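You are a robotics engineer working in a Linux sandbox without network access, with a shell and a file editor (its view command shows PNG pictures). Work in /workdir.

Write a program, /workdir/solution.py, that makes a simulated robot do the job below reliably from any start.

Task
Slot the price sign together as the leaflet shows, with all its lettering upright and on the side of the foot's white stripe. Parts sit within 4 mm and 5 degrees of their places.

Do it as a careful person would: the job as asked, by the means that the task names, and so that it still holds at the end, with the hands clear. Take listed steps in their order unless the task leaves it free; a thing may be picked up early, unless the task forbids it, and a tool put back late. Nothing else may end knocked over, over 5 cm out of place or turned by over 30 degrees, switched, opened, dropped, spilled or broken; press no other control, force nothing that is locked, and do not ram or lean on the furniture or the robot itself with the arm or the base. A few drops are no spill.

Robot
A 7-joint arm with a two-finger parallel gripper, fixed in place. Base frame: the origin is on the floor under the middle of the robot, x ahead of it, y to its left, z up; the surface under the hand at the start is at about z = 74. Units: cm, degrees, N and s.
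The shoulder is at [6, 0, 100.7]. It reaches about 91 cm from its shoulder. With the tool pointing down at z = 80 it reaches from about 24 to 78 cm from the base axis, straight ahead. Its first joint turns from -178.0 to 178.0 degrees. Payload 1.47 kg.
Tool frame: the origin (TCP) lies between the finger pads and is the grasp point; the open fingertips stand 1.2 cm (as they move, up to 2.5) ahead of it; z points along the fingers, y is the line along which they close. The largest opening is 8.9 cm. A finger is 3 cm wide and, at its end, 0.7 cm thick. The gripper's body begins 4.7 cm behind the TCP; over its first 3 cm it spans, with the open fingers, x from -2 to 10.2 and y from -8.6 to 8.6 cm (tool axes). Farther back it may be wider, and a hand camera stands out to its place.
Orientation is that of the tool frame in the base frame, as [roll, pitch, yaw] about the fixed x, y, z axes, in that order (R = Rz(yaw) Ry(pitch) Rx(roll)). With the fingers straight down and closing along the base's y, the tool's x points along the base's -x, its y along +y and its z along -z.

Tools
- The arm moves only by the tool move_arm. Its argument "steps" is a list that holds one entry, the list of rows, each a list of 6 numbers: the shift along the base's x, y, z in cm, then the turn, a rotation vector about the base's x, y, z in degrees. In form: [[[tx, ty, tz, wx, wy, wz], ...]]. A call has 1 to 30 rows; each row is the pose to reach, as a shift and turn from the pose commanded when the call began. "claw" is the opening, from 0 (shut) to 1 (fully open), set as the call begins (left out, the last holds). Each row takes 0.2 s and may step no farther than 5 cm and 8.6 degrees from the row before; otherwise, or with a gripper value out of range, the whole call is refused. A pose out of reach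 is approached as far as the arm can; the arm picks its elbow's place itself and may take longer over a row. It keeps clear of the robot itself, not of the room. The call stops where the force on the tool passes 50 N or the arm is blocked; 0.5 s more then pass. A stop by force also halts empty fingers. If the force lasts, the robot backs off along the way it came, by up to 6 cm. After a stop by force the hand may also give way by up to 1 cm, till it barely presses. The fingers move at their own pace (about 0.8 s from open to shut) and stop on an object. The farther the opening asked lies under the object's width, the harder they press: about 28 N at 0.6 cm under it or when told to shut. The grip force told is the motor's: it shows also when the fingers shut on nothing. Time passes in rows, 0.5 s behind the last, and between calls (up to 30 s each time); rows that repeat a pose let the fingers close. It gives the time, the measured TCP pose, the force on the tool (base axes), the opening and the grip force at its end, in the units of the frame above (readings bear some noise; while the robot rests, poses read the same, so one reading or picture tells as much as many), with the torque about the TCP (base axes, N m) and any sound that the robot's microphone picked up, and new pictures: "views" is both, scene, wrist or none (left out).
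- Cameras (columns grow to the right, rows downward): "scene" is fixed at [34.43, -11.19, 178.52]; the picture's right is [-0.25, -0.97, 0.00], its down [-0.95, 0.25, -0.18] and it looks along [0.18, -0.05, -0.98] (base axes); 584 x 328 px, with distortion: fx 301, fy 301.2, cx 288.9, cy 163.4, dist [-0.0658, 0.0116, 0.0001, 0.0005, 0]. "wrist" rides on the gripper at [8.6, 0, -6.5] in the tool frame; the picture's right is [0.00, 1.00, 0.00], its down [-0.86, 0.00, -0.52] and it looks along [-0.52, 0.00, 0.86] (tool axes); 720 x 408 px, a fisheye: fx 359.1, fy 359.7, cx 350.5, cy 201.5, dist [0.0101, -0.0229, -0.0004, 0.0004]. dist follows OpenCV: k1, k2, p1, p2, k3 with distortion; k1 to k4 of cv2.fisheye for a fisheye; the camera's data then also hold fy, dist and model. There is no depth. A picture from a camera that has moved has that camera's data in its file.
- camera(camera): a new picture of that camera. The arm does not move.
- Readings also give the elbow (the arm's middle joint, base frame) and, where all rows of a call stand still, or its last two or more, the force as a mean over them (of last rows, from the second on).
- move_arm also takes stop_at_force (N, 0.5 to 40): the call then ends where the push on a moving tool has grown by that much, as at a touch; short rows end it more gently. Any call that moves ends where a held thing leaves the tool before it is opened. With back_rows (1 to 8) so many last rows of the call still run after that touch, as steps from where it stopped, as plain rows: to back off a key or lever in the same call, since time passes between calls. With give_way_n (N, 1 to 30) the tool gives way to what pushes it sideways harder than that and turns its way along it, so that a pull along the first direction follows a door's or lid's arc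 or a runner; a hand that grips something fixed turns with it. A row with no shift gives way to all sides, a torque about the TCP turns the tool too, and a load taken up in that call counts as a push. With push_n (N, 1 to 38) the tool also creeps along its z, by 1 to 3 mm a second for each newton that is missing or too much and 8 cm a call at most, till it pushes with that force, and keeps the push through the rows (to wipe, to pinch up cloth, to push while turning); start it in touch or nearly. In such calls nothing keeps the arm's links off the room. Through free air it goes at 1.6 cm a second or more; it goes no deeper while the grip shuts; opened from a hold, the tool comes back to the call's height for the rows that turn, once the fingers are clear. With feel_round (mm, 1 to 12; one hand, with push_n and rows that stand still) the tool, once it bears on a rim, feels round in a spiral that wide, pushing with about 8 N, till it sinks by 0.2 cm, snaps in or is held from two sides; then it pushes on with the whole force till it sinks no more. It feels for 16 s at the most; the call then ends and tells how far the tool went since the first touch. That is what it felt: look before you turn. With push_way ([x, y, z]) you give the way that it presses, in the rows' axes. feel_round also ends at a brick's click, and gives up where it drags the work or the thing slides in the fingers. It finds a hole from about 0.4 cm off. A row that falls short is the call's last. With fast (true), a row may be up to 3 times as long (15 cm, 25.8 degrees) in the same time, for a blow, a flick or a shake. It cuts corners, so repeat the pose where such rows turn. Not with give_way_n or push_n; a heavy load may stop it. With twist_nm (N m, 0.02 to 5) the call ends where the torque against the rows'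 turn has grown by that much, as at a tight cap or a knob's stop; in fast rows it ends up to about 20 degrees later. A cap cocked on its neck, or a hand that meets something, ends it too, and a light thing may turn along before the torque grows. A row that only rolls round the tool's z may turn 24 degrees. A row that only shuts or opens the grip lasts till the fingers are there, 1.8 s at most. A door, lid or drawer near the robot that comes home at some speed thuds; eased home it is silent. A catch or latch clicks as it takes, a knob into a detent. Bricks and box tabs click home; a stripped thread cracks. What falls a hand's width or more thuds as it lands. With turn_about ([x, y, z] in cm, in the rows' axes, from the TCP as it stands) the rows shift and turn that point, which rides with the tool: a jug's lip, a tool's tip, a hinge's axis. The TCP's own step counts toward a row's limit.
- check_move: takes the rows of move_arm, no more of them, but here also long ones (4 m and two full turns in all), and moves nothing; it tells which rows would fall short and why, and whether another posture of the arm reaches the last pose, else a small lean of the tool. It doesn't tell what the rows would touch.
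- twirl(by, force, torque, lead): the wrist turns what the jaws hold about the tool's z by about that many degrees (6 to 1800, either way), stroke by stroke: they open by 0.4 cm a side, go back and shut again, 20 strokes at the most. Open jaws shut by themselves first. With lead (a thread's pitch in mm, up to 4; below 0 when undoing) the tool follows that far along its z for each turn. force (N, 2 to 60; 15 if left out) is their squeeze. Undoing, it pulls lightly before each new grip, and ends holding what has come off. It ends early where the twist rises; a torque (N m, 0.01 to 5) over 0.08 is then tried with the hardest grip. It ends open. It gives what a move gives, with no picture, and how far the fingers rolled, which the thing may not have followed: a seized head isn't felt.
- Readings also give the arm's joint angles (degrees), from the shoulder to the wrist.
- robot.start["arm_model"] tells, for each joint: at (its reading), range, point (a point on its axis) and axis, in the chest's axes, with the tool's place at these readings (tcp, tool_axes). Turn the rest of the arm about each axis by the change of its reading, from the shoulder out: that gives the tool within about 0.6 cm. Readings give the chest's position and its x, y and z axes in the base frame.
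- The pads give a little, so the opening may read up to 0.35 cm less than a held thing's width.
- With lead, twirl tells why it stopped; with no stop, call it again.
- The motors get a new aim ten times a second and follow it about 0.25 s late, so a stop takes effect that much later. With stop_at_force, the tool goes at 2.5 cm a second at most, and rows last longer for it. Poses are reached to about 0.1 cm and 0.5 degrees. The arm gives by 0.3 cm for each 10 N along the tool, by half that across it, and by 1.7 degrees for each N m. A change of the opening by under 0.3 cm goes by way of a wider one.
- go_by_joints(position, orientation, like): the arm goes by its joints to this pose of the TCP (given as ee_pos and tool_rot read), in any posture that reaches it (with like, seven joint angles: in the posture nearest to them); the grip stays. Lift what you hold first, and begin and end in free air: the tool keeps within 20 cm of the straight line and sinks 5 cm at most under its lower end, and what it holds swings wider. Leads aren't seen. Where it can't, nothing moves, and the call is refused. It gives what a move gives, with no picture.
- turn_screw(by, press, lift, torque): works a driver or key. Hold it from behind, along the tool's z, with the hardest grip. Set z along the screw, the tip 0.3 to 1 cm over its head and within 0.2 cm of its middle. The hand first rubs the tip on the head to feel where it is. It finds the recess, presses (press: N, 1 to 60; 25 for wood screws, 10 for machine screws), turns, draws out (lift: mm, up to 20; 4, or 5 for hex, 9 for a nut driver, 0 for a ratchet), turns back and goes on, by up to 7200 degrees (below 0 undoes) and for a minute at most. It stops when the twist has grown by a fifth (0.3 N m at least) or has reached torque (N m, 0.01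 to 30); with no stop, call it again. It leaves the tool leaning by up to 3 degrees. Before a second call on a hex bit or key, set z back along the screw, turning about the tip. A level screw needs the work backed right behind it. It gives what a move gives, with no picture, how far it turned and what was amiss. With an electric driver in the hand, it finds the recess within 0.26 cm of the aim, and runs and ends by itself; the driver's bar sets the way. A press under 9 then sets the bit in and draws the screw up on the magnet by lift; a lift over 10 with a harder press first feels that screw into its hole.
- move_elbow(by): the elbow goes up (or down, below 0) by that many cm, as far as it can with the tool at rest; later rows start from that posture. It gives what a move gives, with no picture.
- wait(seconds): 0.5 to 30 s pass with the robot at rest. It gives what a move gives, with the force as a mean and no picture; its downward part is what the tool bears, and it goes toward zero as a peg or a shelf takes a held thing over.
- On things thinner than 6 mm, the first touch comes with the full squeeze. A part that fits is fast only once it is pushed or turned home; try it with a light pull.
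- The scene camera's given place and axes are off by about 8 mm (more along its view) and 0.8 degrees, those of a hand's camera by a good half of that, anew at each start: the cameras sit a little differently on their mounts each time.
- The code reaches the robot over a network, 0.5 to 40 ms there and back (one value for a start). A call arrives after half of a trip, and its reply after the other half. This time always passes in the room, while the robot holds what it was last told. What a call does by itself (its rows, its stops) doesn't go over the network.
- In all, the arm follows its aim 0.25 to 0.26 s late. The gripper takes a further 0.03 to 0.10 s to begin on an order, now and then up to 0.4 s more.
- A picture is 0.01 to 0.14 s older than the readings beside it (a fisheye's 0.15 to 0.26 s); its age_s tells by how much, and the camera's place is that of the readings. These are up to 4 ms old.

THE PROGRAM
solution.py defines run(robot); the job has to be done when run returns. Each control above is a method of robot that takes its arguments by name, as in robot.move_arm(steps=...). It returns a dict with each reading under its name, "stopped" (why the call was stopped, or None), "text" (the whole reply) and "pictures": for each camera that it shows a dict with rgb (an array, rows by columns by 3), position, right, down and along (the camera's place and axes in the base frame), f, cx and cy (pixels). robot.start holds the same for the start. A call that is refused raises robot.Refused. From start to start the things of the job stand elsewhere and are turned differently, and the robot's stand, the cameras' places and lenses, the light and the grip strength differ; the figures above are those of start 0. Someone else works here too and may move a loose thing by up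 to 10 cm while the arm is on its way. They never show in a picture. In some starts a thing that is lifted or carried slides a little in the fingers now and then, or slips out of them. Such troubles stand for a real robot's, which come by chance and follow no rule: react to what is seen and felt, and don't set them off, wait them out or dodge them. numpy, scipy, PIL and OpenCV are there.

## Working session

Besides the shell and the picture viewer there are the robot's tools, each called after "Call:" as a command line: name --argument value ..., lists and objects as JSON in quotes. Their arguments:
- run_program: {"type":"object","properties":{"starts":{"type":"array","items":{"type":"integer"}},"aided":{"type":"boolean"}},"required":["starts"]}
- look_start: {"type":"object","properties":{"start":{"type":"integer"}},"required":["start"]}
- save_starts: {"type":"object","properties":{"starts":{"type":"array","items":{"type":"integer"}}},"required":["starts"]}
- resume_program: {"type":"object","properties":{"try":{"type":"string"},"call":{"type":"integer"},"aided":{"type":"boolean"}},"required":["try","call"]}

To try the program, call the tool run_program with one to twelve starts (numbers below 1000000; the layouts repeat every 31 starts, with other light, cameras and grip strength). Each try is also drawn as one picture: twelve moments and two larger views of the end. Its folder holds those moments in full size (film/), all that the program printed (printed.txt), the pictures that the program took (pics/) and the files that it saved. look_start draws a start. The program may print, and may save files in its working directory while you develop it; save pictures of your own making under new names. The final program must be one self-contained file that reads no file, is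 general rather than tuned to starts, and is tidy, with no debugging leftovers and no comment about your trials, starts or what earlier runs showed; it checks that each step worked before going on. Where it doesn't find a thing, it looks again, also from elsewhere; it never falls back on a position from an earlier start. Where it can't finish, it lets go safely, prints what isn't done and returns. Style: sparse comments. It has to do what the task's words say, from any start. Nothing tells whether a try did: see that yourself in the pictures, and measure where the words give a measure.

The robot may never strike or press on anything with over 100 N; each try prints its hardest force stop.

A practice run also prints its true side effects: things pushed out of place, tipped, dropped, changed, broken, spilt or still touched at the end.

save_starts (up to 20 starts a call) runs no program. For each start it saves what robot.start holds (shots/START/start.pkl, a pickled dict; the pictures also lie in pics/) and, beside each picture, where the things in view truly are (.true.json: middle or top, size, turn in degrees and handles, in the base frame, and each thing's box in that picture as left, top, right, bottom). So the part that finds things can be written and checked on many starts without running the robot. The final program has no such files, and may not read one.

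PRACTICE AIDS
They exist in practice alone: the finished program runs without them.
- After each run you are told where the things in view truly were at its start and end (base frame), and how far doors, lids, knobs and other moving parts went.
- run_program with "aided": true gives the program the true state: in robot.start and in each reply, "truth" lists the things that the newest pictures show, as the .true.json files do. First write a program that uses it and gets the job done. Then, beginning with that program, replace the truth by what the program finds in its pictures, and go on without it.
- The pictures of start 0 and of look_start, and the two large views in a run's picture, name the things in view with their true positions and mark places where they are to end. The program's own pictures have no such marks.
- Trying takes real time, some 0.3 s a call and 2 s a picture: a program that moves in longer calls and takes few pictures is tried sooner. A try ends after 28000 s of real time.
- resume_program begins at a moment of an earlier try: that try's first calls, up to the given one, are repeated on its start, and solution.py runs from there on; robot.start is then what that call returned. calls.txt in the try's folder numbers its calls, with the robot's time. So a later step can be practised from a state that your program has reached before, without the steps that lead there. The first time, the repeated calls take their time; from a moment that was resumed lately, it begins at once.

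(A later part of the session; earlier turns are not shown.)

Call:
run_program --starts '[30,21,17,31,32,33,34,35,36,37,38,39]' --aided true

```text
start 30: the program ran to its end; ended at 837 s after 259 calls; force stops 0; side effects: none; picture: runs/024_start30/film.png
truly, at the start (base frame, cm): sign foot middle [55.7, -18.3, 75.4], turned 179.0 degrees; grooved upright middle [62.5, -31.0, 75.1], turned -112.0 degrees; grooved upright middle [60.1, -41.1, 75.1], turned -88.0 degrees; grooved upright middle [55.3, -48.4, 75.1], turned -105.0 degrees; blue name slat middle [61.7, 9.4, 76.9], turned -88.0 degrees; red name slat middle [50.7, 9.0, 76.9], turned -88.0 degrees; yellow name slat middle [56.2, 9.2, 76.9], turned -88.0 degrees; blue price slat middle [74.6, 4.6, 76.9], turned -104.0 degrees; red price slat middle [80.0, 3.3, 76.9], turned -104.0 degrees; yellow price slat middle [69.3, 5.9, 76.9], turned -104.0 degrees; header rail middle [42.0, 9.4, 76.2], turned -90.0 degrees
truly, at the end (base frame, cm): sign foot middle [55.7, -18.0, 75.4], turned 180.0 degrees; grooved upright middle [67.2, -18.0, 83.8], turned -1.0 degrees; grooved upright middle [65.0, -25.5, 75.2], turned 146.0 degrees; grooved upright middle [51.7, -17.9, 83.8], turned 180.0 degrees; blue name slat middle [61.7, 9.4, 76.9], turned -88.0 degrees; red name slat middle [50.7, 9.0, 76.9], turned -88.0 degrees; yellow name slat middle [56.2, 9.2, 76.9], turned -88.0 degrees; blue price slat middle [74.6, 4.6, 76.9], turned -104.0 degrees; red price slat middle [80.0, 3.3, 76.9], turned -104.0 degrees; yellow price slat middle [69.3, 5.9, 76.9], turned -104.0 degrees; header rail middle [42.0, 9.4, 76.2], turned -90.0 degrees; price sign leaflet middle [85.0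, -28.3, 87.3], turned -86.0 degrees; price slat rest middle [74.6, 4.6, 74.8], turned -104.0 degrees; plastic cup middle [91.5, -1.0, 80.4], turned 90.0 degrees; name slat rest middle [56.2, 9.2, 74.8], turned -88.0 degrees
Not done: the fingers met something on the way to the upright. Missing from the sign: upright, blue name slat, blue price slat, red name slat, red price slat, yellow name slat, yellow price slat, header.
calls 258 real 1847 cpu 443 troubles 9

start 21: the program ran to its end; ended at 1138 s after 461 calls; force stops 0; side effects: none; picture: runs/024_start21/film.png
truly, at the start (base frame, cm): sign foot middle [73.8, -17.9, 75.4], turned -94.0 degrees; grooved upright middle [65.5, -40.2, 75.1], turned -88.0 degrees; grooved upright middle [59.6, -46.7, 75.1], turned -89.0 degrees; grooved upright middle [67.2, -52.4, 75.1], turned -84.0 degrees; blue name slat middle [53.0, 7.1, 76.9], turned -93.0 degrees; red name slat middle [42.0, 7.6, 76.9], turned -93.0 degrees; yellow name slat middle [47.5, 7.4, 76.9], turned -93.0 degrees; blue price slat middle [69.5, 8.5, 76.9], turned -82.0 degrees; red price slat middle [74.9, 9.3, 76.9], turned -82.0 degrees; yellow price slat middle [64.0, 7.8, 76.9], turned -82.0 degrees; header rail middle [47.7, -26.0, 76.2], turned 41.0 degrees
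truly, at the end (base frame, cm): sign foot middle [66.4, -15.9, 75.4], turned -95.0 degrees; grooved upright middle [65.4, -27.3, 83.8], turned 85.0 degrees; grooved upright middle [66.0, -19.8, 83.8], turned 85.0 degrees; grooved upright middle [67.4, -4.4, 83.8], turned 85.0 degrees; blue name slat middle [66.7, -12.2, 79.1], turned -95.0 degrees; red name slat middle [66.7, -12.1, 83.7], turned -95.0 degrees; yellow name slat middle [66.7, -12.1, 88.3], turned -95.0 degrees; blue price slat middle [65.7, -23.5, 79.1], turned -95.0 degrees; red price slat middle [65.7, -23.5, 83.7], turned -95.0 degrees; yellow price slat middle [65.8, -23.5, 88.3], turned -95.0 degrees; header rail middle [66.3, -15.9, 93.0], turned -95.0 degrees; name slat rest middle [47.5, 7.4, 74.8], turned -93.0 degrees; price slat rest middle [69.5, 8.5, 74.8], turned -82.0 degrees; plastic cup middle [91.5, -6.0, 80.4], turned 90.0 degrees; price sign leaflet middle [91.9, -32.5, 87.3], turned -90.0 degrees
calls 458 real 1960 cpu 323 troubles 3

start 17: the program ran to its end; ended at 893 s after 384 calls; force stops 0; side effects: none; picture: runs/024_start17/film.png
truly, at the start (base frame, cm): sign foot middle [60.0, -17.3, 75.4], turned -89.0 degrees; grooved upright middle [57.6, -38.3, 75.1], turned -81.0 degrees; grooved upright middle [57.4, -47.1, 75.1], turned -89.0 degrees; grooved upright middle [60.0, -52.7, 75.1], turned -84.0 degrees; blue name slat middle [49.5, -1.4, 76.9], turned -98.0 degrees; red name slat middle [38.6, 0.1, 76.9], turned -98.0 degrees; yellow name slat middle [44.0, -0.7, 76.9], turned -98.0 degrees; blue price slat middle [74.7, 5.9, 76.9], turned -76.0 degrees; red price slat middle [80.0, 7.3, 76.9], turned -76.0 degrees; yellow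 price slat middle [69.4, 4.6, 76.9], turned -76.0 degrees; header rail middle [38.4, -28.2, 76.2], turned 61.0 degrees; name slat rest middle [44.0, -0.7, 74.8], turned -98.0 degrees
truly, at the end (base frame, cm): sign foot middle [60.0, -17.4, 75.4], turned -89.0 degrees; grooved upright middle [59.8, -5.9, 83.8], turned -89.0 degrees; grooved upright middle [60.2, -28.9, 83.8], turned 91.0 degrees; grooved upright middle [60.1, -21.4, 83.8], turned 91.0 degrees; blue name slat middle [59.9, -13.6, 79.1], turned -89.0 degrees; red name slat middle [59.9, -13.6, 83.7], turned -89.0 degrees; yellow name slat middle [59.9, -13.6, 88.3], turned -89.0 degrees; blue price slat middle [60.2, -25.1, 79.1], turned -89.0 degrees; red price slat middle [60.2, -25.2, 83.7], turned -89.0 degrees; yellow price slat middle [60.2, -25.1, 88.3], turned -89.0 degrees; header rail middle [60.0, -17.3, 93.1], turned -89.0 degrees; name slat rest middle [44.0, -0.7, 74.8], turned -98.0 degrees; price sign leaflet middle [86.1, -37.9, 87.3], turned -80.0 degrees
calls 380 real 1651 cpu 217 troubles 4

start 31: the program ran to its end; ended at 1085 s after 426 calls; force stops 0; side effects: none; picture: runs/024_start31/film.png
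truly, at the start (base frame, cm): sign foot middle [66.8, -20.1, 75.4], turned -99.0 degrees; grooved upright middle [49.3, -37.4, 75.1], turned -68.0 degrees; grooved upright middle [60.4, -46.0, 75.1], turned -83.0 degrees; grooved upright middle [60.0, -55.2, 75.1], turned -74.0 degrees; blue name slat middle [50.6, 1.7, 76.9], turned -77.0 degrees; red name slat middle [39.9, -0.9, 76.9], turned -77.0 degrees; yellow name slat middle [45.2, 0.4, 76.9], turned -77.0 degrees; blue price slat middle [63.9, 8.1, 76.9], turned -68.0 degrees; red price slat middle [69.0, 10.2, 76.9], turned -68.0 degrees; yellow price slat middle [58.8, 6.1, 76.9], turned -68.0 degrees; header rail middle [41.2, -22.5, 76.2], turned 16.0 degrees; name slat rest middle [45.2, 0.4, 74.8], turned -77.0 degrees
truly, at the end (base frame, cm): sign foot middle [66.8, -20.1, 75.4], turned -99.0 degrees; grooved upright middle [66.2, -24.1, 83.8], turned -98.0 degrees; grooved upright middle [65.0, -31.5, 83.8], turned 81.0 degrees; grooved upright middle [68.6, -8.8, 83.8], turned 81.0 degrees; blue name slat middle [67.4, -16.4, 79.1], turned -99.0 degrees; red name slat middle [67.4, -16.4, 83.7], turned -99.0 degrees; yellow name slat middle [67.4, -16.4, 88.3], turned -99.0 degrees; blue price slat middle [65.6, -27.9, 79.1], turned -99.0 degrees; red price slat middle [65.6, -27.8, 83.7], turned -100.0 degrees; yellow price slat middle [65.7, -27.7, 88.3], turned -99.0 degrees; header rail middle [66.9, -20.2, 93.0], turned -99.0 degrees; name slat rest middle [45.8, 0.6, 74.8], turned -77.0 degrees; price slat rest middle [64.1, 8.2, 74.8], turned -68.0 degrees; price sign leaflet middle [88.1, -37.3, 87.3], turned -95.0 degrees
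calls 422 real 2001 cpu 381 troubles 4

start 32: the program ran to its end; ended at 676 s after 301 calls; force stops 0; side effects: none; picture: runs/024_start32/film.png
truly, at the start (base frame, cm): sign foot middle [61.7, -22.1, 75.4], turned -77.0 degrees; grooved upright middle [66.4, -43.3, 75.1], turned -95.0 degrees; grooved upright middle [56.2, -48.9, 75.1], turned -87.0 degrees; grooved upright middle [57.8, -59.9, 75.1], turned -77.0 degrees; blue name slat middle [60.1, 3.9, 76.9], turned -81.0 degrees; red name slat middle [49.3, 2.2, 76.9], turned -81.0 degrees; yellow name slat middle [54.7, 3.0, 76.9], turned -81.0 degrees; blue price slat middle [72.3, -0.7, 76.9], turned -91.0 degrees; red price slat middle [77.8, -0.8, 76.9], turned -91.0 degrees; yellow price slat middle [66.8, -0.7, 76.9], turned -91.0 degrees; header rail middle [45.1, -27.2, 76.2], turned -105.0 degrees; red line plug middle [50.0, 18.4, 74.8], turned -18.0 degrees; blue line plug middle [55.4, 18.4, 74.8], turned -18.0 degrees; name slat rest middle [54.7, 3.0, 74.8], turned -81.0 degrees; yellow line plug middle [60.8, 18.4, 74.8], turned -18.0 degrees; white line plug middle [66.2, 18.4, 74.8], turned -18.0 degrees
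truly, at the end (base frame, cm): sign foot middle [61.7, -22.1, 75.4], turned -77.0 degrees; grooved upright middle [62.6, -26.0, 83.8], turned 103.0 degrees; grooved upright middle [64.3, -33.3, 83.8], turned 103.0 degrees; grooved upright middle [59.1, -10.9, 83.8], turned 103.0 degrees; blue name slat middle [60.8, -18.3, 79.1], turned -77.0 degrees; red name slat middle [60.9, -18.5, 83.7], turned -77.0 degrees; yellow name slat middle [60.9, -18.4, 88.3], turned -77.0 degrees; blue price slat middle [63.4, -29.7, 79.1], turned -77.0 degrees; red price slat middle [63.5, -29.7, 83.7], turned -78.0 degrees; yellow price slat middle [63.5, -29.6, 88.3], turned -77.0 degrees; header rail middle [61.7, -22.1, 93.0], turned -77.0 degrees; name slat rest middle [54.7, 3.1, 74.8], turned -81.0 degrees; price sign leaflet middle [90.5, -38.3, 87.3], turned -85.0 degrees; price slat rest middle [72.4, -0.7, 74.8], turned -91.0 degrees
calls 297 real 1195 cpu 132 troubles 2

start 33: the program ran to its end; ended at 1092 s after 444 calls; force stops 1, the hardest at 75 N; side effects: none; picture: runs/024_start33/film.png
truly, at the start (base frame, cm): sign foot middle [70.8, -19.1, 75.4], turned 89.0 degrees; grooved upright middle [62.1, -41.4, 75.1], turned -90.0 degrees; grooved upright middle [56.3, -46.5, 75.1], turned -95.0 degrees; grooved upright middle [58.0, -56.2, 75.1], turned -83.0 degrees; blue name slat middle [60.1, 6.1, 76.9], turned -70.0 degrees; red name slat middle [49.8, 2.4, 76.9], turned -70.0 degrees; yellow name slat middle [54.9, 4.3, 76.9], turned -70.0 degrees; blue price slat middle [74.2, 2.6, 76.9], turned -102.0 degrees; red price slat middle [79.6, 1.5, 76.9], turned -102.0 degrees; yellow price slat middle [68.9, 3.8, 76.9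], turned -102.0 degrees; header rail middle [54.6, -23.1, 76.2], turned 106.0 degrees; name slat rest middle [54.9, 4.3, 74.8], turned -70.0 degrees
truly, at the end (base frame, cm): sign foot middle [66.3, -17.7, 75.4], turned 89.0 degrees; grooved upright middle [66.3, -13.7, 83.8], turned 89.0 degrees; grooved upright middle [66.5, -6.2, 83.8], turned 89.0 degrees; grooved upright middle [66.1, -29.2, 83.8], turned 89.0 degrees; blue name slat middle [66.2, -21.5, 79.1], turned 89.0 degrees; red name slat middle [66.2, -21.6, 83.7], turned 89.0 degrees; yellow name slat middle [66.2, -21.5, 88.3], turned 89.0 degrees; blue price slat middle [66.4, -10.0, 79.1], turned 90.0 degrees; red price slat middle [66.4, -10.0, 83.7], turned 90.0 degrees; yellow price slat middle [66.4, -10.0, 88.3], turned 89.0 degrees; header rail middle [66.2, -17.7, 93.0], turned 89.0 degrees; name slat rest middle [54.9, 4.3, 74.8], turned -70.0 degrees; price slat rest middle [74.5, 2.6, 74.8], turned -102.0 degrees; price sign leaflet middle [92.1, -32.7, 87.3], turned -90.0 degrees; plastic cup middle [91.5, -6.0, 80.4], turned 90.0 degrees
calls 439 real 1903 cpu 287 troubles 4

start 34: the program ran to its end; ended at 819 s after 349 calls; force stops 0; side effects: none; picture: runs/024_start34/film.png
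truly, at the start (base frame, cm): sign foot middle [63.2, -20.8, 75.4], turned -91.0 degrees; grooved upright middle [52.1, -40.5, 75.1], turned -86.0 degrees; grooved upright middle [58.2, -46.6, 75.1], turned -89.0 degrees; grooved upright middle [53.3, -54.7, 75.1], turned -96.0 degrees; blue name slat middle [48.4, 0.6, 76.9], turned -89.0 degrees; red name slat middle [37.4, 0.5, 76.9], turned -89.0 degrees; yellow name slat middle [42.9, 0.6, 76.9], turned -89.0 degrees; blue price slat middle [63.6, 4.6, 76.9], turned -96.0 degrees; red price slat middle [69.1, 4.0, 76.9], turned -96.0 degrees; yellow price slat middle [58.1, 5.2, 76.9], turned -96.0 degrees; header rail middle [45.8, -21.9, 76.2], turned -58.0 degrees; name slat rest middle [42.9, 0.6, 74.8], turned -89.0 degrees; red line plug middle [50.0, 23.4, 74.8], turned -18.0 degrees; blue line plug middle [55.4, 23.4, 74.8], turned -18.0 degrees; price slat rest middle [63.6, 4.6, 74.8], turned -96.0 degrees; yellow line plug middle [60.8, 23.4, 74.8], turned -18.0 degrees
truly, at the end (base frame, cm): sign foot middle [63.2, -20.8, 75.4], turned -91.0 degrees; grooved upright middle [63.1, -32.3, 83.8], turned 89.0 degrees; grooved upright middle [63.2, -24.8, 83.8], turned 90.0 degrees; grooved upright middle [63.3, -9.3, 83.8], turned 90.0 degrees; blue name slat middle [63.3, -17.1, 79.1], turned -91.0 degrees; red name slat middle [63.3, -17.1, 83.7], turned -90.0 degrees; yellow name slat middle [63.3, -17.1, 88.3], turned -90.0 degrees; blue price slat middle [63.2, -28.5, 79.1], turned -91.0 degrees; red price slat middle [63.2, -28.6, 83.7], turned -91.0 degrees; yellow price slat middle [63.2, -28.5, 88.3], turned -90.0 degrees; header rail middle [63.3, -20.8, 93.0], turned -90.0 degrees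; name slat rest middle [42.9, 0.6, 74.8], turned -89.0 degrees; price sign leaflet middle [82.3, -41.3, 87.3], turned -93.0 degrees; price slat rest middle [63.6, 4.6, 74.8], turned -96.0 degrees
calls 344 real 1539 cpu 204 troubles 3

start 35: the program ran to its end; ended at 923 s after 392 calls; force stops 0; side effects: none; picture: runs/024_start35/film.png
truly, at the start (base frame, cm): sign foot middle [70.3, -6.7, 75.4], turned -89.0 degrees; grooved upright middle [65.5, -27.2, 75.1], turned -92.0 degrees; grooved upright middle [68.6, -36.0, 75.1], turned -83.0 degrees; grooved upright middle [58.1, -43.4, 75.1], turned -97.0 degrees; blue name slat middle [51.6, 11.1, 76.9], turned -94.0 degrees; red name slat middle [40.6, 11.9, 76.9], turned -94.0 degrees; yellow name slat middle [46.1, 11.5, 76.9], turned -94.0 degrees; blue price slat middle [69.3, 15.7, 76.9], turned -104.0 degrees; red price slat middle [74.7, 14.3, 76.9], turned -104.0 degrees; yellow price slat middle [64.0, 17.0, 76.9], turned -104.0 degrees; header rail middle [43.1, -13.8, 76.2], turned -146.0 degrees; name slat rest middle [46.1, 11.5, 74.8], turned -94.0 degrees; red line plug middle [50.0, 33.4, 74.8], turned -18.0 degrees; blue line plug middle [55.4, 33.4, 74.8], turned -18.0 degrees; yellow line plug middle [60.8, 33.4, 74.8], turned -18.0 degrees; white line plug middle [66.2, 33.4, 74.8], turned -18.0 degrees
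truly, at the end (base frame, cm): sign foot middle [70.3, -6.7, 75.4], turned -89.0 degrees; grooved upright middle [70.5, -18.2, 83.8], turned 91.0 degrees; grooved upright middle [70.4, -10.7, 83.8], turned 91.0 degrees; grooved upright middle [70.2, 4.8, 83.8], turned 91.0 degrees; blue name slat middle [70.3, -2.9, 79.1], turned -89.0 degrees; red name slat middle [70.3, -3.0, 83.7], turned -89.0 degrees; yellow name slat middle [70.3, -3.0, 88.3], turned -89.0 degrees; blue price slat middle [70.4, -14.5, 79.1], turned -89.0 degrees; red price slat middle [70.4, -14.4, 83.7], turned -90.0 degrees; yellow price slat middle [70.4, -14.4, 88.3], turned -90.0 degrees; header rail middle [70.4, -6.8, 93.0], turned -89.0 degrees; name slat rest middle [46.1, 11.5, 74.8], turned -94.0 degrees; price slat rest middle [69.6, 15.6, 74.8], turned -104.0 degrees; plastic cup middle [91.5, 4.0, 80.4], turned 90.0 degrees; plastic cup middle [91.3, 11.7, 80.4], turned 130.0 degrees; price sign leaflet middle [91.7, -23.4, 87.3], turned -93.0 degrees
calls 388 real 1701 cpu 237 troubles 3

start 36: the program ran to its end; ended at 794 s after 333 calls; force stops 0; side effects: none; picture: runs/024_start36/film.png
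truly, at the start (base frame, cm): sign foot middle [54.1, -12.0, 75.4], turned -90.0 degrees; grooved upright middle [59.8, -31.1, 75.1], turned -86.0 degrees; grooved upright middle [58.3, -38.8, 75.1], turned -95.0 degrees; grooved upright middle [56.5, -47.2, 75.1], turned -94.0 degrees; blue name slat middle [60.9, 14.0, 76.9], turned -88.0 degrees; red name slat middle [49.9, 13.7, 76.9], turned -88.0 degrees; yellow name slat middle [55.4, 13.9, 76.9], turned -88.0 degrees; blue price slat middle [72.3, 3.4, 76.9], turned -86.0 degrees; red price slat middle [77.8, 3.8, 76.9], turned -86.0 degrees; yellow price slat middle [66.9, 3.0, 76.9], turned -86.0 degrees; header rail middle [38.0, -18.4, 76.2], turned 118.0 degrees
truly, at the end (base frame, cm): sign foot middle [54.0, -11.9, 75.4], turned -90.0 degrees; grooved upright middle [54.1, -0.4, 83.8], turned -90.0 degrees; grooved upright middle [54.0, -23.4, 83.8], turned 89.0 degrees; grooved upright middle [54.0, -15.9, 83.8], turned 90.0 degrees; blue name slat middle [54.0, -8.1, 79.1], turned -90.0 degrees; red name slat middle [54.1, -8.1, 83.7], turned -90.0 degrees; yellow name slat middle [54.0, -8.2, 88.3], turned -90.0 degrees; blue price slat middle [54.0, -19.7, 79.1], turned -90.0 degrees; red price slat middle [54.0, -19.7, 83.7], turned -91.0 degrees; yellow price slat middle [54.0, -19.7, 88.3], turned -90.0 degrees; header rail middle [54.1, -11.8, 93.0], turned -90.0 degrees; price slat rest middle [72.3, 3.4, 74.8], turned -86.0 degrees; plastic cup middle [91.5, -1.0, 80.4], turned 90.0 degrees; name slat rest middle [55.4, 13.8, 74.8], turned -88.0 degrees; plastic cup middle [91.3, 6.7, 80.4], turned 130.0 degrees; price sign leaflet middle [87.7, -34.2, 87.3], turned -103.0 degrees
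calls 329 real 1450 cpu 186 troubles 4

start 37: the program ran to its end; ended at 789 s after 343 calls; force stops 0; side effects: none; picture: runs/024_start37/film.png
truly, at the start (base frame, cm): sign foot middle [69.0, -7.0, 75.4], turned -100.0 degrees; grooved upright middle [68.3, -28.2, 75.1], turned -95.0 degrees; grooved upright middle [50.4, -35.7, 75.1], turned -87.0 degrees; grooved upright middle [60.1, -45.7, 75.1], turned -130.0 degrees; blue name slat middle [52.8, 16.1, 76.9], turned -68.0 degrees; red name slat middle [42.6, 11.9, 76.9], turned -68.0 degrees; yellow name slat middle [47.7, 14.0, 76.9], turned -68.0 degrees; blue price slat middle [67.1, 18.1, 76.9], turned -87.0 degrees; red price slat middle [72.6, 18.5, 76.9], turned -87.0 degrees; yellow price slat middle [61.7, 17.8, 76.9], turned -87.0 degrees; header rail middle [47.0, -10.4, 76.2], turned -95.0 degrees; name slat rest middle [47.7, 14.0, 74.8], turned -68.0 degrees
truly, at the end (base frame, cm): sign foot middle [69.0, -7.0, 75.4], turned -100.0 degrees; grooved upright middle [71.0, 4.4, 83.8], turned 80.0 degrees; grooved upright middle [68.3, -10.9, 83.8], turned 80.0 degrees; grooved upright middle [67.0, -18.3, 83.8], turned 80.0 degrees; blue name slat middle [69.7, -3.2, 79.1], turned -100.0 degrees; red name slat middle [69.6, -3.3, 83.7], turned -100.0 degrees; yellow name slat middle [69.6, -3.3, 88.3], turned -100.0 degrees; blue price slat middle [67.7, -14.7, 79.1], turned -99.0 degrees; red price slat middle [67.7, -14.6, 83.7], turned -100.0 degrees; yellow price slat middle [67.6, -14.6, 88.3], turned -100.0 degrees; header rail middle [69.0, -7.0, 93.1], turned -100.0 degrees; name slat rest middle [47.4, 13.9, 74.8], turned -68.0 degrees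; price slat rest middle [66.9, 18.1, 74.8], turned -86.0 degrees; plastic cup middle [91.5, 4.0, 80.4], turned 90.0 degrees; plastic cup middle [91.3, 11.7, 80.4], turned 130.0 degrees; price sign leaflet middle [90.6, -23.8, 87.3], turned -91.0 degrees
calls 339 real 1520 cpu 200 troubles 3

start 38: the program ran to its end; ended at 835 s after 363 calls; force stops 0; side effects: none; picture: runs/024_start38/film.png
truly, at the start (base frame, cm): sign foot middle [66.6, -8.5, 75.4], turned -131.0 degrees; grooved upright middle [57.4, -29.8, 75.1], turned -98.0 degrees; grooved upright middle [59.3, -36.3, 75.1], turned -84.0 degrees; grooved upright middle [69.2, -43.6, 75.1], turned -96.0 degrees; blue name slat middle [55.9, 17.8, 76.9], turned -100.0 degrees; red name slat middle [45.0, 19.7, 76.9], turned -100.0 degrees; yellow name slat middle [50.5, 18.8, 76.9], turned -100.0 degrees; blue price slat middle [74.1, 12.8, 76.9], turned -107.0 degrees; red price slat middle [79.4, 11.2, 76.9], turned -107.0 degrees; yellow price slat middle [68.8, 14.5, 76.9], turned -107.0 degrees; header rail middle [42.6, -11.5, 76.2], turned -126.0 degrees
truly, at the end (base frame, cm): sign foot middle [66.6, -8.5, 75.4], turned -131.0 degrees; grooved upright middle [74.2, 0.1, 83.8], turned 49.0 degrees; grooved upright middle [64.0, -11.5, 83.8], turned 49.0 degrees; grooved upright middle [59.0, -17.1, 83.8], turned 49.0 degrees; blue name slat middle [69.1, -5.6, 79.1], turned -131.0 degrees; red name slat middle [69.1, -5.7, 83.7], turned -131.0 degrees; yellow name slat middle [69.1, -5.8, 88.3], turned -131.0 degrees; blue price slat middle [61.5, -14.3, 79.1], turned -131.0 degrees; red price slat middle [61.5, -14.3, 83.7], turned -132.0 degrees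; yellow price slat middle [61.5, -14.4, 88.3], turned -131.0 degrees; header rail middle [66.6, -8.6, 93.0], turned -131.0 degrees; price slat rest middle [74.3, 12.8, 74.8], turned -107.0 degrees; name slat rest middle [50.6, 18.7, 74.8], turned -100.0 degrees; plastic cup middle [91.5, 4.0, 80.4], turned 90.0 degrees; plastic cup middle [91.3, 11.7, 80.4], turned 130.0 degrees; plastic cup middle [91.1, 19.4, 80.4], turned 170.0 degrees
calls 360 real 1595 cpu 214 troubles 4

start 39: the program ran to its end; ended at 831 s after 321 calls; force stops 0; side effects: none; picture: runs/024_start39/film.png
truly, at the start (base frame, cm): sign foot middle [65.2, -7.6, 75.4], turned -69.0 degrees; grooved upright middle [62.8, -31.1, 75.1], turned -85.0 degrees; grooved upright middle [61.7, -37.1, 75.1], turned -92.0 degrees; grooved upright middle [62.6, -44.0, 75.1], turned -82.0 degrees; blue name slat middle [60.8, 21.6, 76.9], turned -79.0 degrees; red name slat middle [50.0, 19.6, 76.9], turned -79.0 degrees; yellow name slat middle [55.4, 20.6, 76.9], turned -79.0 degrees; blue price slat middle [77.1, 13.8, 76.9], turned -86.0 degrees; red price slat middle [82.6, 14.2, 76.9], turned -86.0 degrees; yellow price slat middle [71.6, 13.3, 76.9], turned -86.0 degrees; header rail middle [47.4, -13.7, 76.2], turned -111.0 degrees; name slat rest middle [55.4, 20.6, 74.8], turned -79.0 degrees; red line plug middle [50.0, 33.3, 74.8], turned -18.0 degrees; blue line plug middle [55.4, 33.3, 74.8], turned -18.0 degrees; yellow line plug middle [60.8, 33.3, 74.8], turned -18.0 degrees; white line plug middle [66.2, 33.3, 74.8], turned -18.0 degrees
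truly, at the end (base frame, cm): sign foot middle [65.2, -7.6, 75.4], turned -69.0 degrees; grooved upright middle [69.3, -18.4, 83.8], turned -69.0 degrees; grooved upright middle [66.7, -11.4, 83.8], turned 112.0 degrees; grooved upright middle [61.2, 3.1, 83.8], turned 111.0 degrees; blue name slat middle [63.9, -4.1, 79.1], turned -69.0 degrees; red name slat middle [63.9, -4.1, 83.7], turned -69.0 degrees; yellow name slat middle [63.9, -4.1, 88.3], turned -69.0 degrees; blue price slat middle [68.0, -15.0, 79.1], turned -69.0 degrees; red price slat middle [68.0, -14.9, 83.7], turned -70.0 degrees; yellow price slat middle [68.0, -14.8, 88.3], turned -69.0 degrees; header rail middle [65.3, -7.6, 93.0], turned -69.0 degrees; price sign leaflet middle [89.4, -23.7, 87.3], turned -88.0 degrees
calls 317 real 1533 cpu 217 troubles 2
```

```bash
cd /workdir; grep -n ">>" runs/024_*/trace.txt | grep -v "test drops" | cut -c1-150 | sed 's/runs.024_//; s/.trace.txt//'; n=$(grep -n "passed its limit" runs/024_start33/trace.txt | head -1 | cut -d: -f1); sed -n $((n-25)),$((n+3))p runs/024_start33/trace.txt | cut -c1-220
```

```text
start17:29:>> Trouble: the fingers did not get the upright squarely
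start17:62:>> TEST DROP upright way
start17:64:>> Trouble: the arm was stopped: the held thing left the tool; the commanded pose is now the measured one
start17:153:>> Trouble: the fingers met something on the way to the upright
start17:307:>> TEST DROP red name slat lift
start17:309:>> Trouble: the arm was stopped: the held thing left the tool; the commanded pose is now the measured one
start21:75:>> TEST DROP upright over
start21:103:>> Trouble: the upright is not in its place
start21:280:>> Trouble: the fingers did not get the upright squarely
start21:447:>> TEST DROP red price slat end
start21:449:>> Trouble: the arm was stopped: the held thing left the tool; the commanded pose is now the measured one
start30:72:>> TEST DROP upright way
start30:74:>> Trouble: the arm was stopped: the held thing left the tool; the commanded pose is now the measured one
start30:198:>> Trouble: the fingers met something on the way to the upright
start30:218:>> Trouble: the fingers met something on the way to the upright
start30:238:>> Trouble: the fingers met something on the way to the upright
start30:258:>> Trouble: the fingers met something on the way to the upright
start30:282:>> Trouble: the fingers met something on the way to the upright
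start30:303:>> Trouble: the fingers met something on the way to the upright
start30:323:>> Trouble: the fingers met something on the way to the upright
start30:343:>> Trouble: the fingers met something on the way to the upright
start30:345:>> Not done: the fingers met something on the way to the upright. Missing from the sign: upright, blue name slat, blue 
start31:28:>> Trouble: the fingers did not get the upright squarely
start31:95:>> TEST DROP upright over
start31:125:>> Trouble: the upright is not in its place
start31:327:>> TEST DROP red name slat lift
start31:329:>> Trouble: the arm was stopped: the held thing left the tool; the commanded pose is now the measured one
start31:410:>> Trouble: the red name slat is no longer where it was
start32:90:>> TEST DROP upright way
start32:92:>> Trouble: the arm was stopped: the held thing left the tool; the commanded pose is now the measured one
start32:311:>> TEST DROP yellow price slat lift
start32:313:>> Trouble: the arm was stopped: the held thing left the tool; the commanded pose is now the measured one
start33:72:>> TEST DROP upright lift
start33:74:>> Trouble: the arm was stopped: the held thing left the tool; the commanded pose is now the measured one
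start33:384:>> TEST DROP header lift
start33:386:>> Trouble: the arm was stopped: the held thing left the tool; the commanded pose is now the measured one
start33:452:>> Trouble: the arm was stopped: the held thing left the tool; the commanded pose is now the measured one
start33:491:>> Trouble: the arm was stopped: stopped in row 4: the force on the tool passed its limit at 75 N (the readings are fro
start34:55:>> TEST DROP upright lift
start34:57:>> Trouble: the arm was stopped: the held thing left the tool; the commanded pose is now the measured one
start34:86:>> Trouble: the fingers met something on the way to the upright
start34:401:>> TEST DROP yellow price slat lift
start34:403:>> Trouble: the arm was stopped: the held thing left the tool; the commanded pose is now the measured one
start35:30:>> Trouble: the arm was stopped: stopped in row 6: the held thing left the tool; the commanded pose is now the measured 
start35:157:>> TEST DROP upright way
start35:159:>> Trouble: the arm was stopped: the held thing left the tool; the commanded pose is now the measured one
start35:310:>> TEST DROP red name slat lift
start35:312:>> Trouble: the arm was stopped: the held thing left the tool; the commanded pose is now the measured one
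start36:30:>> TEST DROP upright end
start36:32:>> Trouble: the arm was stopped: the held thing left the tool; the commanded pose is now the measured one
start36:118:>> Trouble: the fingers met something on the way to the upright
start36:142:>> Trouble: the arm was stopped: the held thing left the tool; the commanded pose is now the measured one
start36:242:>> TEST DROP blue price slat lift
start36:244:>> Trouble: the arm was stopped: the held thing left the tool; the commanded pose is now the measured one
start37:95:>> TEST DROP upright end
start37:97:>> Trouble: the arm was stopped: the held thing left the tool; the commanded pose is now the measured one
start37:279:>> TEST DROP red price slat lift
start37:281:>> Trouble: the arm was stopped: the held thing left the tool; the commanded pose is now the measured one
start37:343:>> Trouble: the red price slat is no longer where it was
start38:67:>> Trouble: the arm was stopped: the held thing left the tool; the commanded pose is now the measured one
start38:133:>> TEST DROP upright way
start38:135:>> Trouble: the arm was stopped: the held thing left the tool; the commanded pose is now the measured one
start38:396:>> TEST DROP header end
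start38:398:>> Trouble: the arm was stopped: the held thing left the tool; the commanded pose is now the measured one
start38:475:>> Trouble: the arm was stopped: stopped in row 1: the held thing left the tool; the commanded pose is now the measured
start39:30:>> TEST DROP upright end
start39:32:>> Trouble: the arm was stopped: the held thing left the tool; the commanded pose is now the measured one
start39:364:>> TEST DROP header lift
start39:366:>> Trouble: the arm was stopped: the held thing left the tool; the commanded pose is now the measured one
   #313 768.5 go_b [31.83, -11.07, 99.13] [157.7, -6.5, 160.1] [-31, -29, -6, 140, 16, 81, 160] F [-0.9, 0.2, -0.2] w 8.89   
   #314 769.6 move [31.8, -11.1, 98.9] [157.7, -6.5, 160.2] [-31, -29, -6, 140, 16, 81, 160] F [-0.23, 0.12, 0.35] w 8.89 PIC  
   #315 775.3 go_b [45.23, 1.75, 97.82] [-179.7, 1.0, 57.7] [5, -14, -2, 130, -1, 65, -53] F [0.0, -0.6, -0.3] w 8.89   
   #316 776.5 move [45.22, 1.73, 97.83] [-179.7, 1.0, 57.6] [5, -14, -2, 130, -1, 65, -53] F [0.05, 0.05, -0.05] w 8.89 PIC  
   #317 778.2 go_b [46.31, -6.43, 98.67] [-165.2, -15.9, 56.7] [-16, -4, -2, 118, 18, 77, -84] F [0.3, -0.2, -0.2] w 8.89   
   #318 779.3 move [46.31, -6.42, 98.68] [-165.4, -16.1, 56.8] [-16, -4, -2, 119, 19, 77, -84] F [-0.04, 0.09, -0.05] w 8.89 PIC  
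any way header [46.01 -0.56 76.91] [ 0.09 -1.   -0.03] 0.95 lying 0.47 2
read header 0.8366193 0.14165306
survey [('foot', (array([ 66.29, -17.74,  75.5 ]), 89)), ('blue nam', (array([ 66.21, -21.49,  79.21]), 89)), ('blue pri', (array([66.43, -9.99, 79.19]), 89)), ('red name', (array([ 66.2 , -21.48,  83.81]), 89)), ('red p
mount [0.24 0.61 0.19] [-0.25  0.01  0.  ] 74.05101270395187
plan header 3.23 [-0.71  0.71 -0.  ] [ 0.7 -1.6  0. ] [0. 0. 0.] 6.9000000000000075 [ 58.64  45.31 -53.9  111.33  11.35  72.97 136.04]
   #319 806.1 go_b [45.49, -3.45, 99.55] [168.3, 23.9, -41.3] [22, 8, -31, 102, 6, 97, 28] F [-0.4, -0.4, 0.4] w 8.89   
   #320 807.9 go_b [45.76, -2.14, 100.76] [148.3, -7.9, -86.8] [43, 16, -48, 95, 0, 103, 82] F [0.5, 0.5, -0.6] w 8.89   
   #321 809.7 go_b [46.4, -0.18, 97.97] [-178.0, -39.6, -139.7] [67, 28, -67, 100, -2, 96, 135] F [-0.8, 0.8, 0.1] w 8.89   
   #322 811.3 move [46.5, -0.25, 86.74] [-178.0, -39.7, -139.7] [62, 36, -59, 109, 4, 82, 136] F [0.08, -0.11, -0.9] w 6.84 PIC  
hover [0.07 0.08 0.  ] 0.009604813627968724
   #323 813.3 move [46.52, -0.1, 82.56] [-178.0, -39.6, -139.7] [60, 40, -56, 110, 7, 77, 136] F [0.1, -0.3, 0.1] w 6.84   
   #324 815.5 move [46.64, -0.13, 78.49] [-178.0, -39.7, -139.7] [57, 44, -52, 110, 10, 73, 136] F [-0.1, 0.0, 0.3] w 6.84   
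   #325 817.3 move [46.62, -0.11, 78.51] [-177.9, -39.7, -139.7] [57, 44, -52, 110, 10, 73, 136] F [0.12, -0.09, 0.02] w 4.5 PIC  
held header [-0.01  0.03  0.02] 60 1.00 0.85
   #326 818.3 move [46.54, -0.12, 80.0] [-178.0, -39.7, -139.7] [58, 43, -53, 110, 9, 74, 136] F [-0.1, -0.4, -3.1] w 4.5   
   #327 821.2 move [46.42, -0.15, 100.38] [-177.9, -39.7, -139.8] [67, 26, -67, 97, -3, 100, 135] F [0.1, -0.8, -2.5] w 4.5   
   #328 823.1 go_b [49.1, -6.58, 108.81] [147.0, 0.0, -117.0] [9, 24, -32, 68, 17, 123, 97] F [0.9, -0.4, -3.4] w 4.5   
   #329 824.4 go_b [49.99, -11.93, 111.78] [153.4, 27.1, -109.2] [-18, 24, -13, 63, 27, 124, 79] F [-0.4, -0.8, -2.2] w 4.5   
   #330 825.6 go_b [50.05, -17.49, 110.73] [179.8, 45.3, -90.3] [-42, 19, 3, 76, 35, 112, 56] F [0.1, -0.3, -1.1] w 4.68   ['heard: thud']
   #331 826.9 move [50.35, -17.77, 104.85] [-176.2, 44.4, -87.2] [-41, 18, 2, 86, 34, 102, 48] F [0.1, -0.4, 5.5] w 0.01 PIC stopped in row 4: the force on the tool passed its limit at  
>> Trouble: the arm was stopped: stopped in row 4: the force on the tool passed its limit at 75 N (the readings are from after the stop); the commanded pose is now the measured one
   #332 827.9 move [50.33, -17.77, 104.85] [-176.2, 44.4, -87.2] [-41, 17, 2, 86, 34, 102, 48] F [-0.3, 0.03, 5.47] w 0.01   
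   #333 829.9 go_b [55.93, 14.04, 108.03] [-179.9, -31.1, -0.1] [17, -13, 0, 123, -14, 40, 27] F [-0.2, -0.6, 0.2] w 0.01   
```

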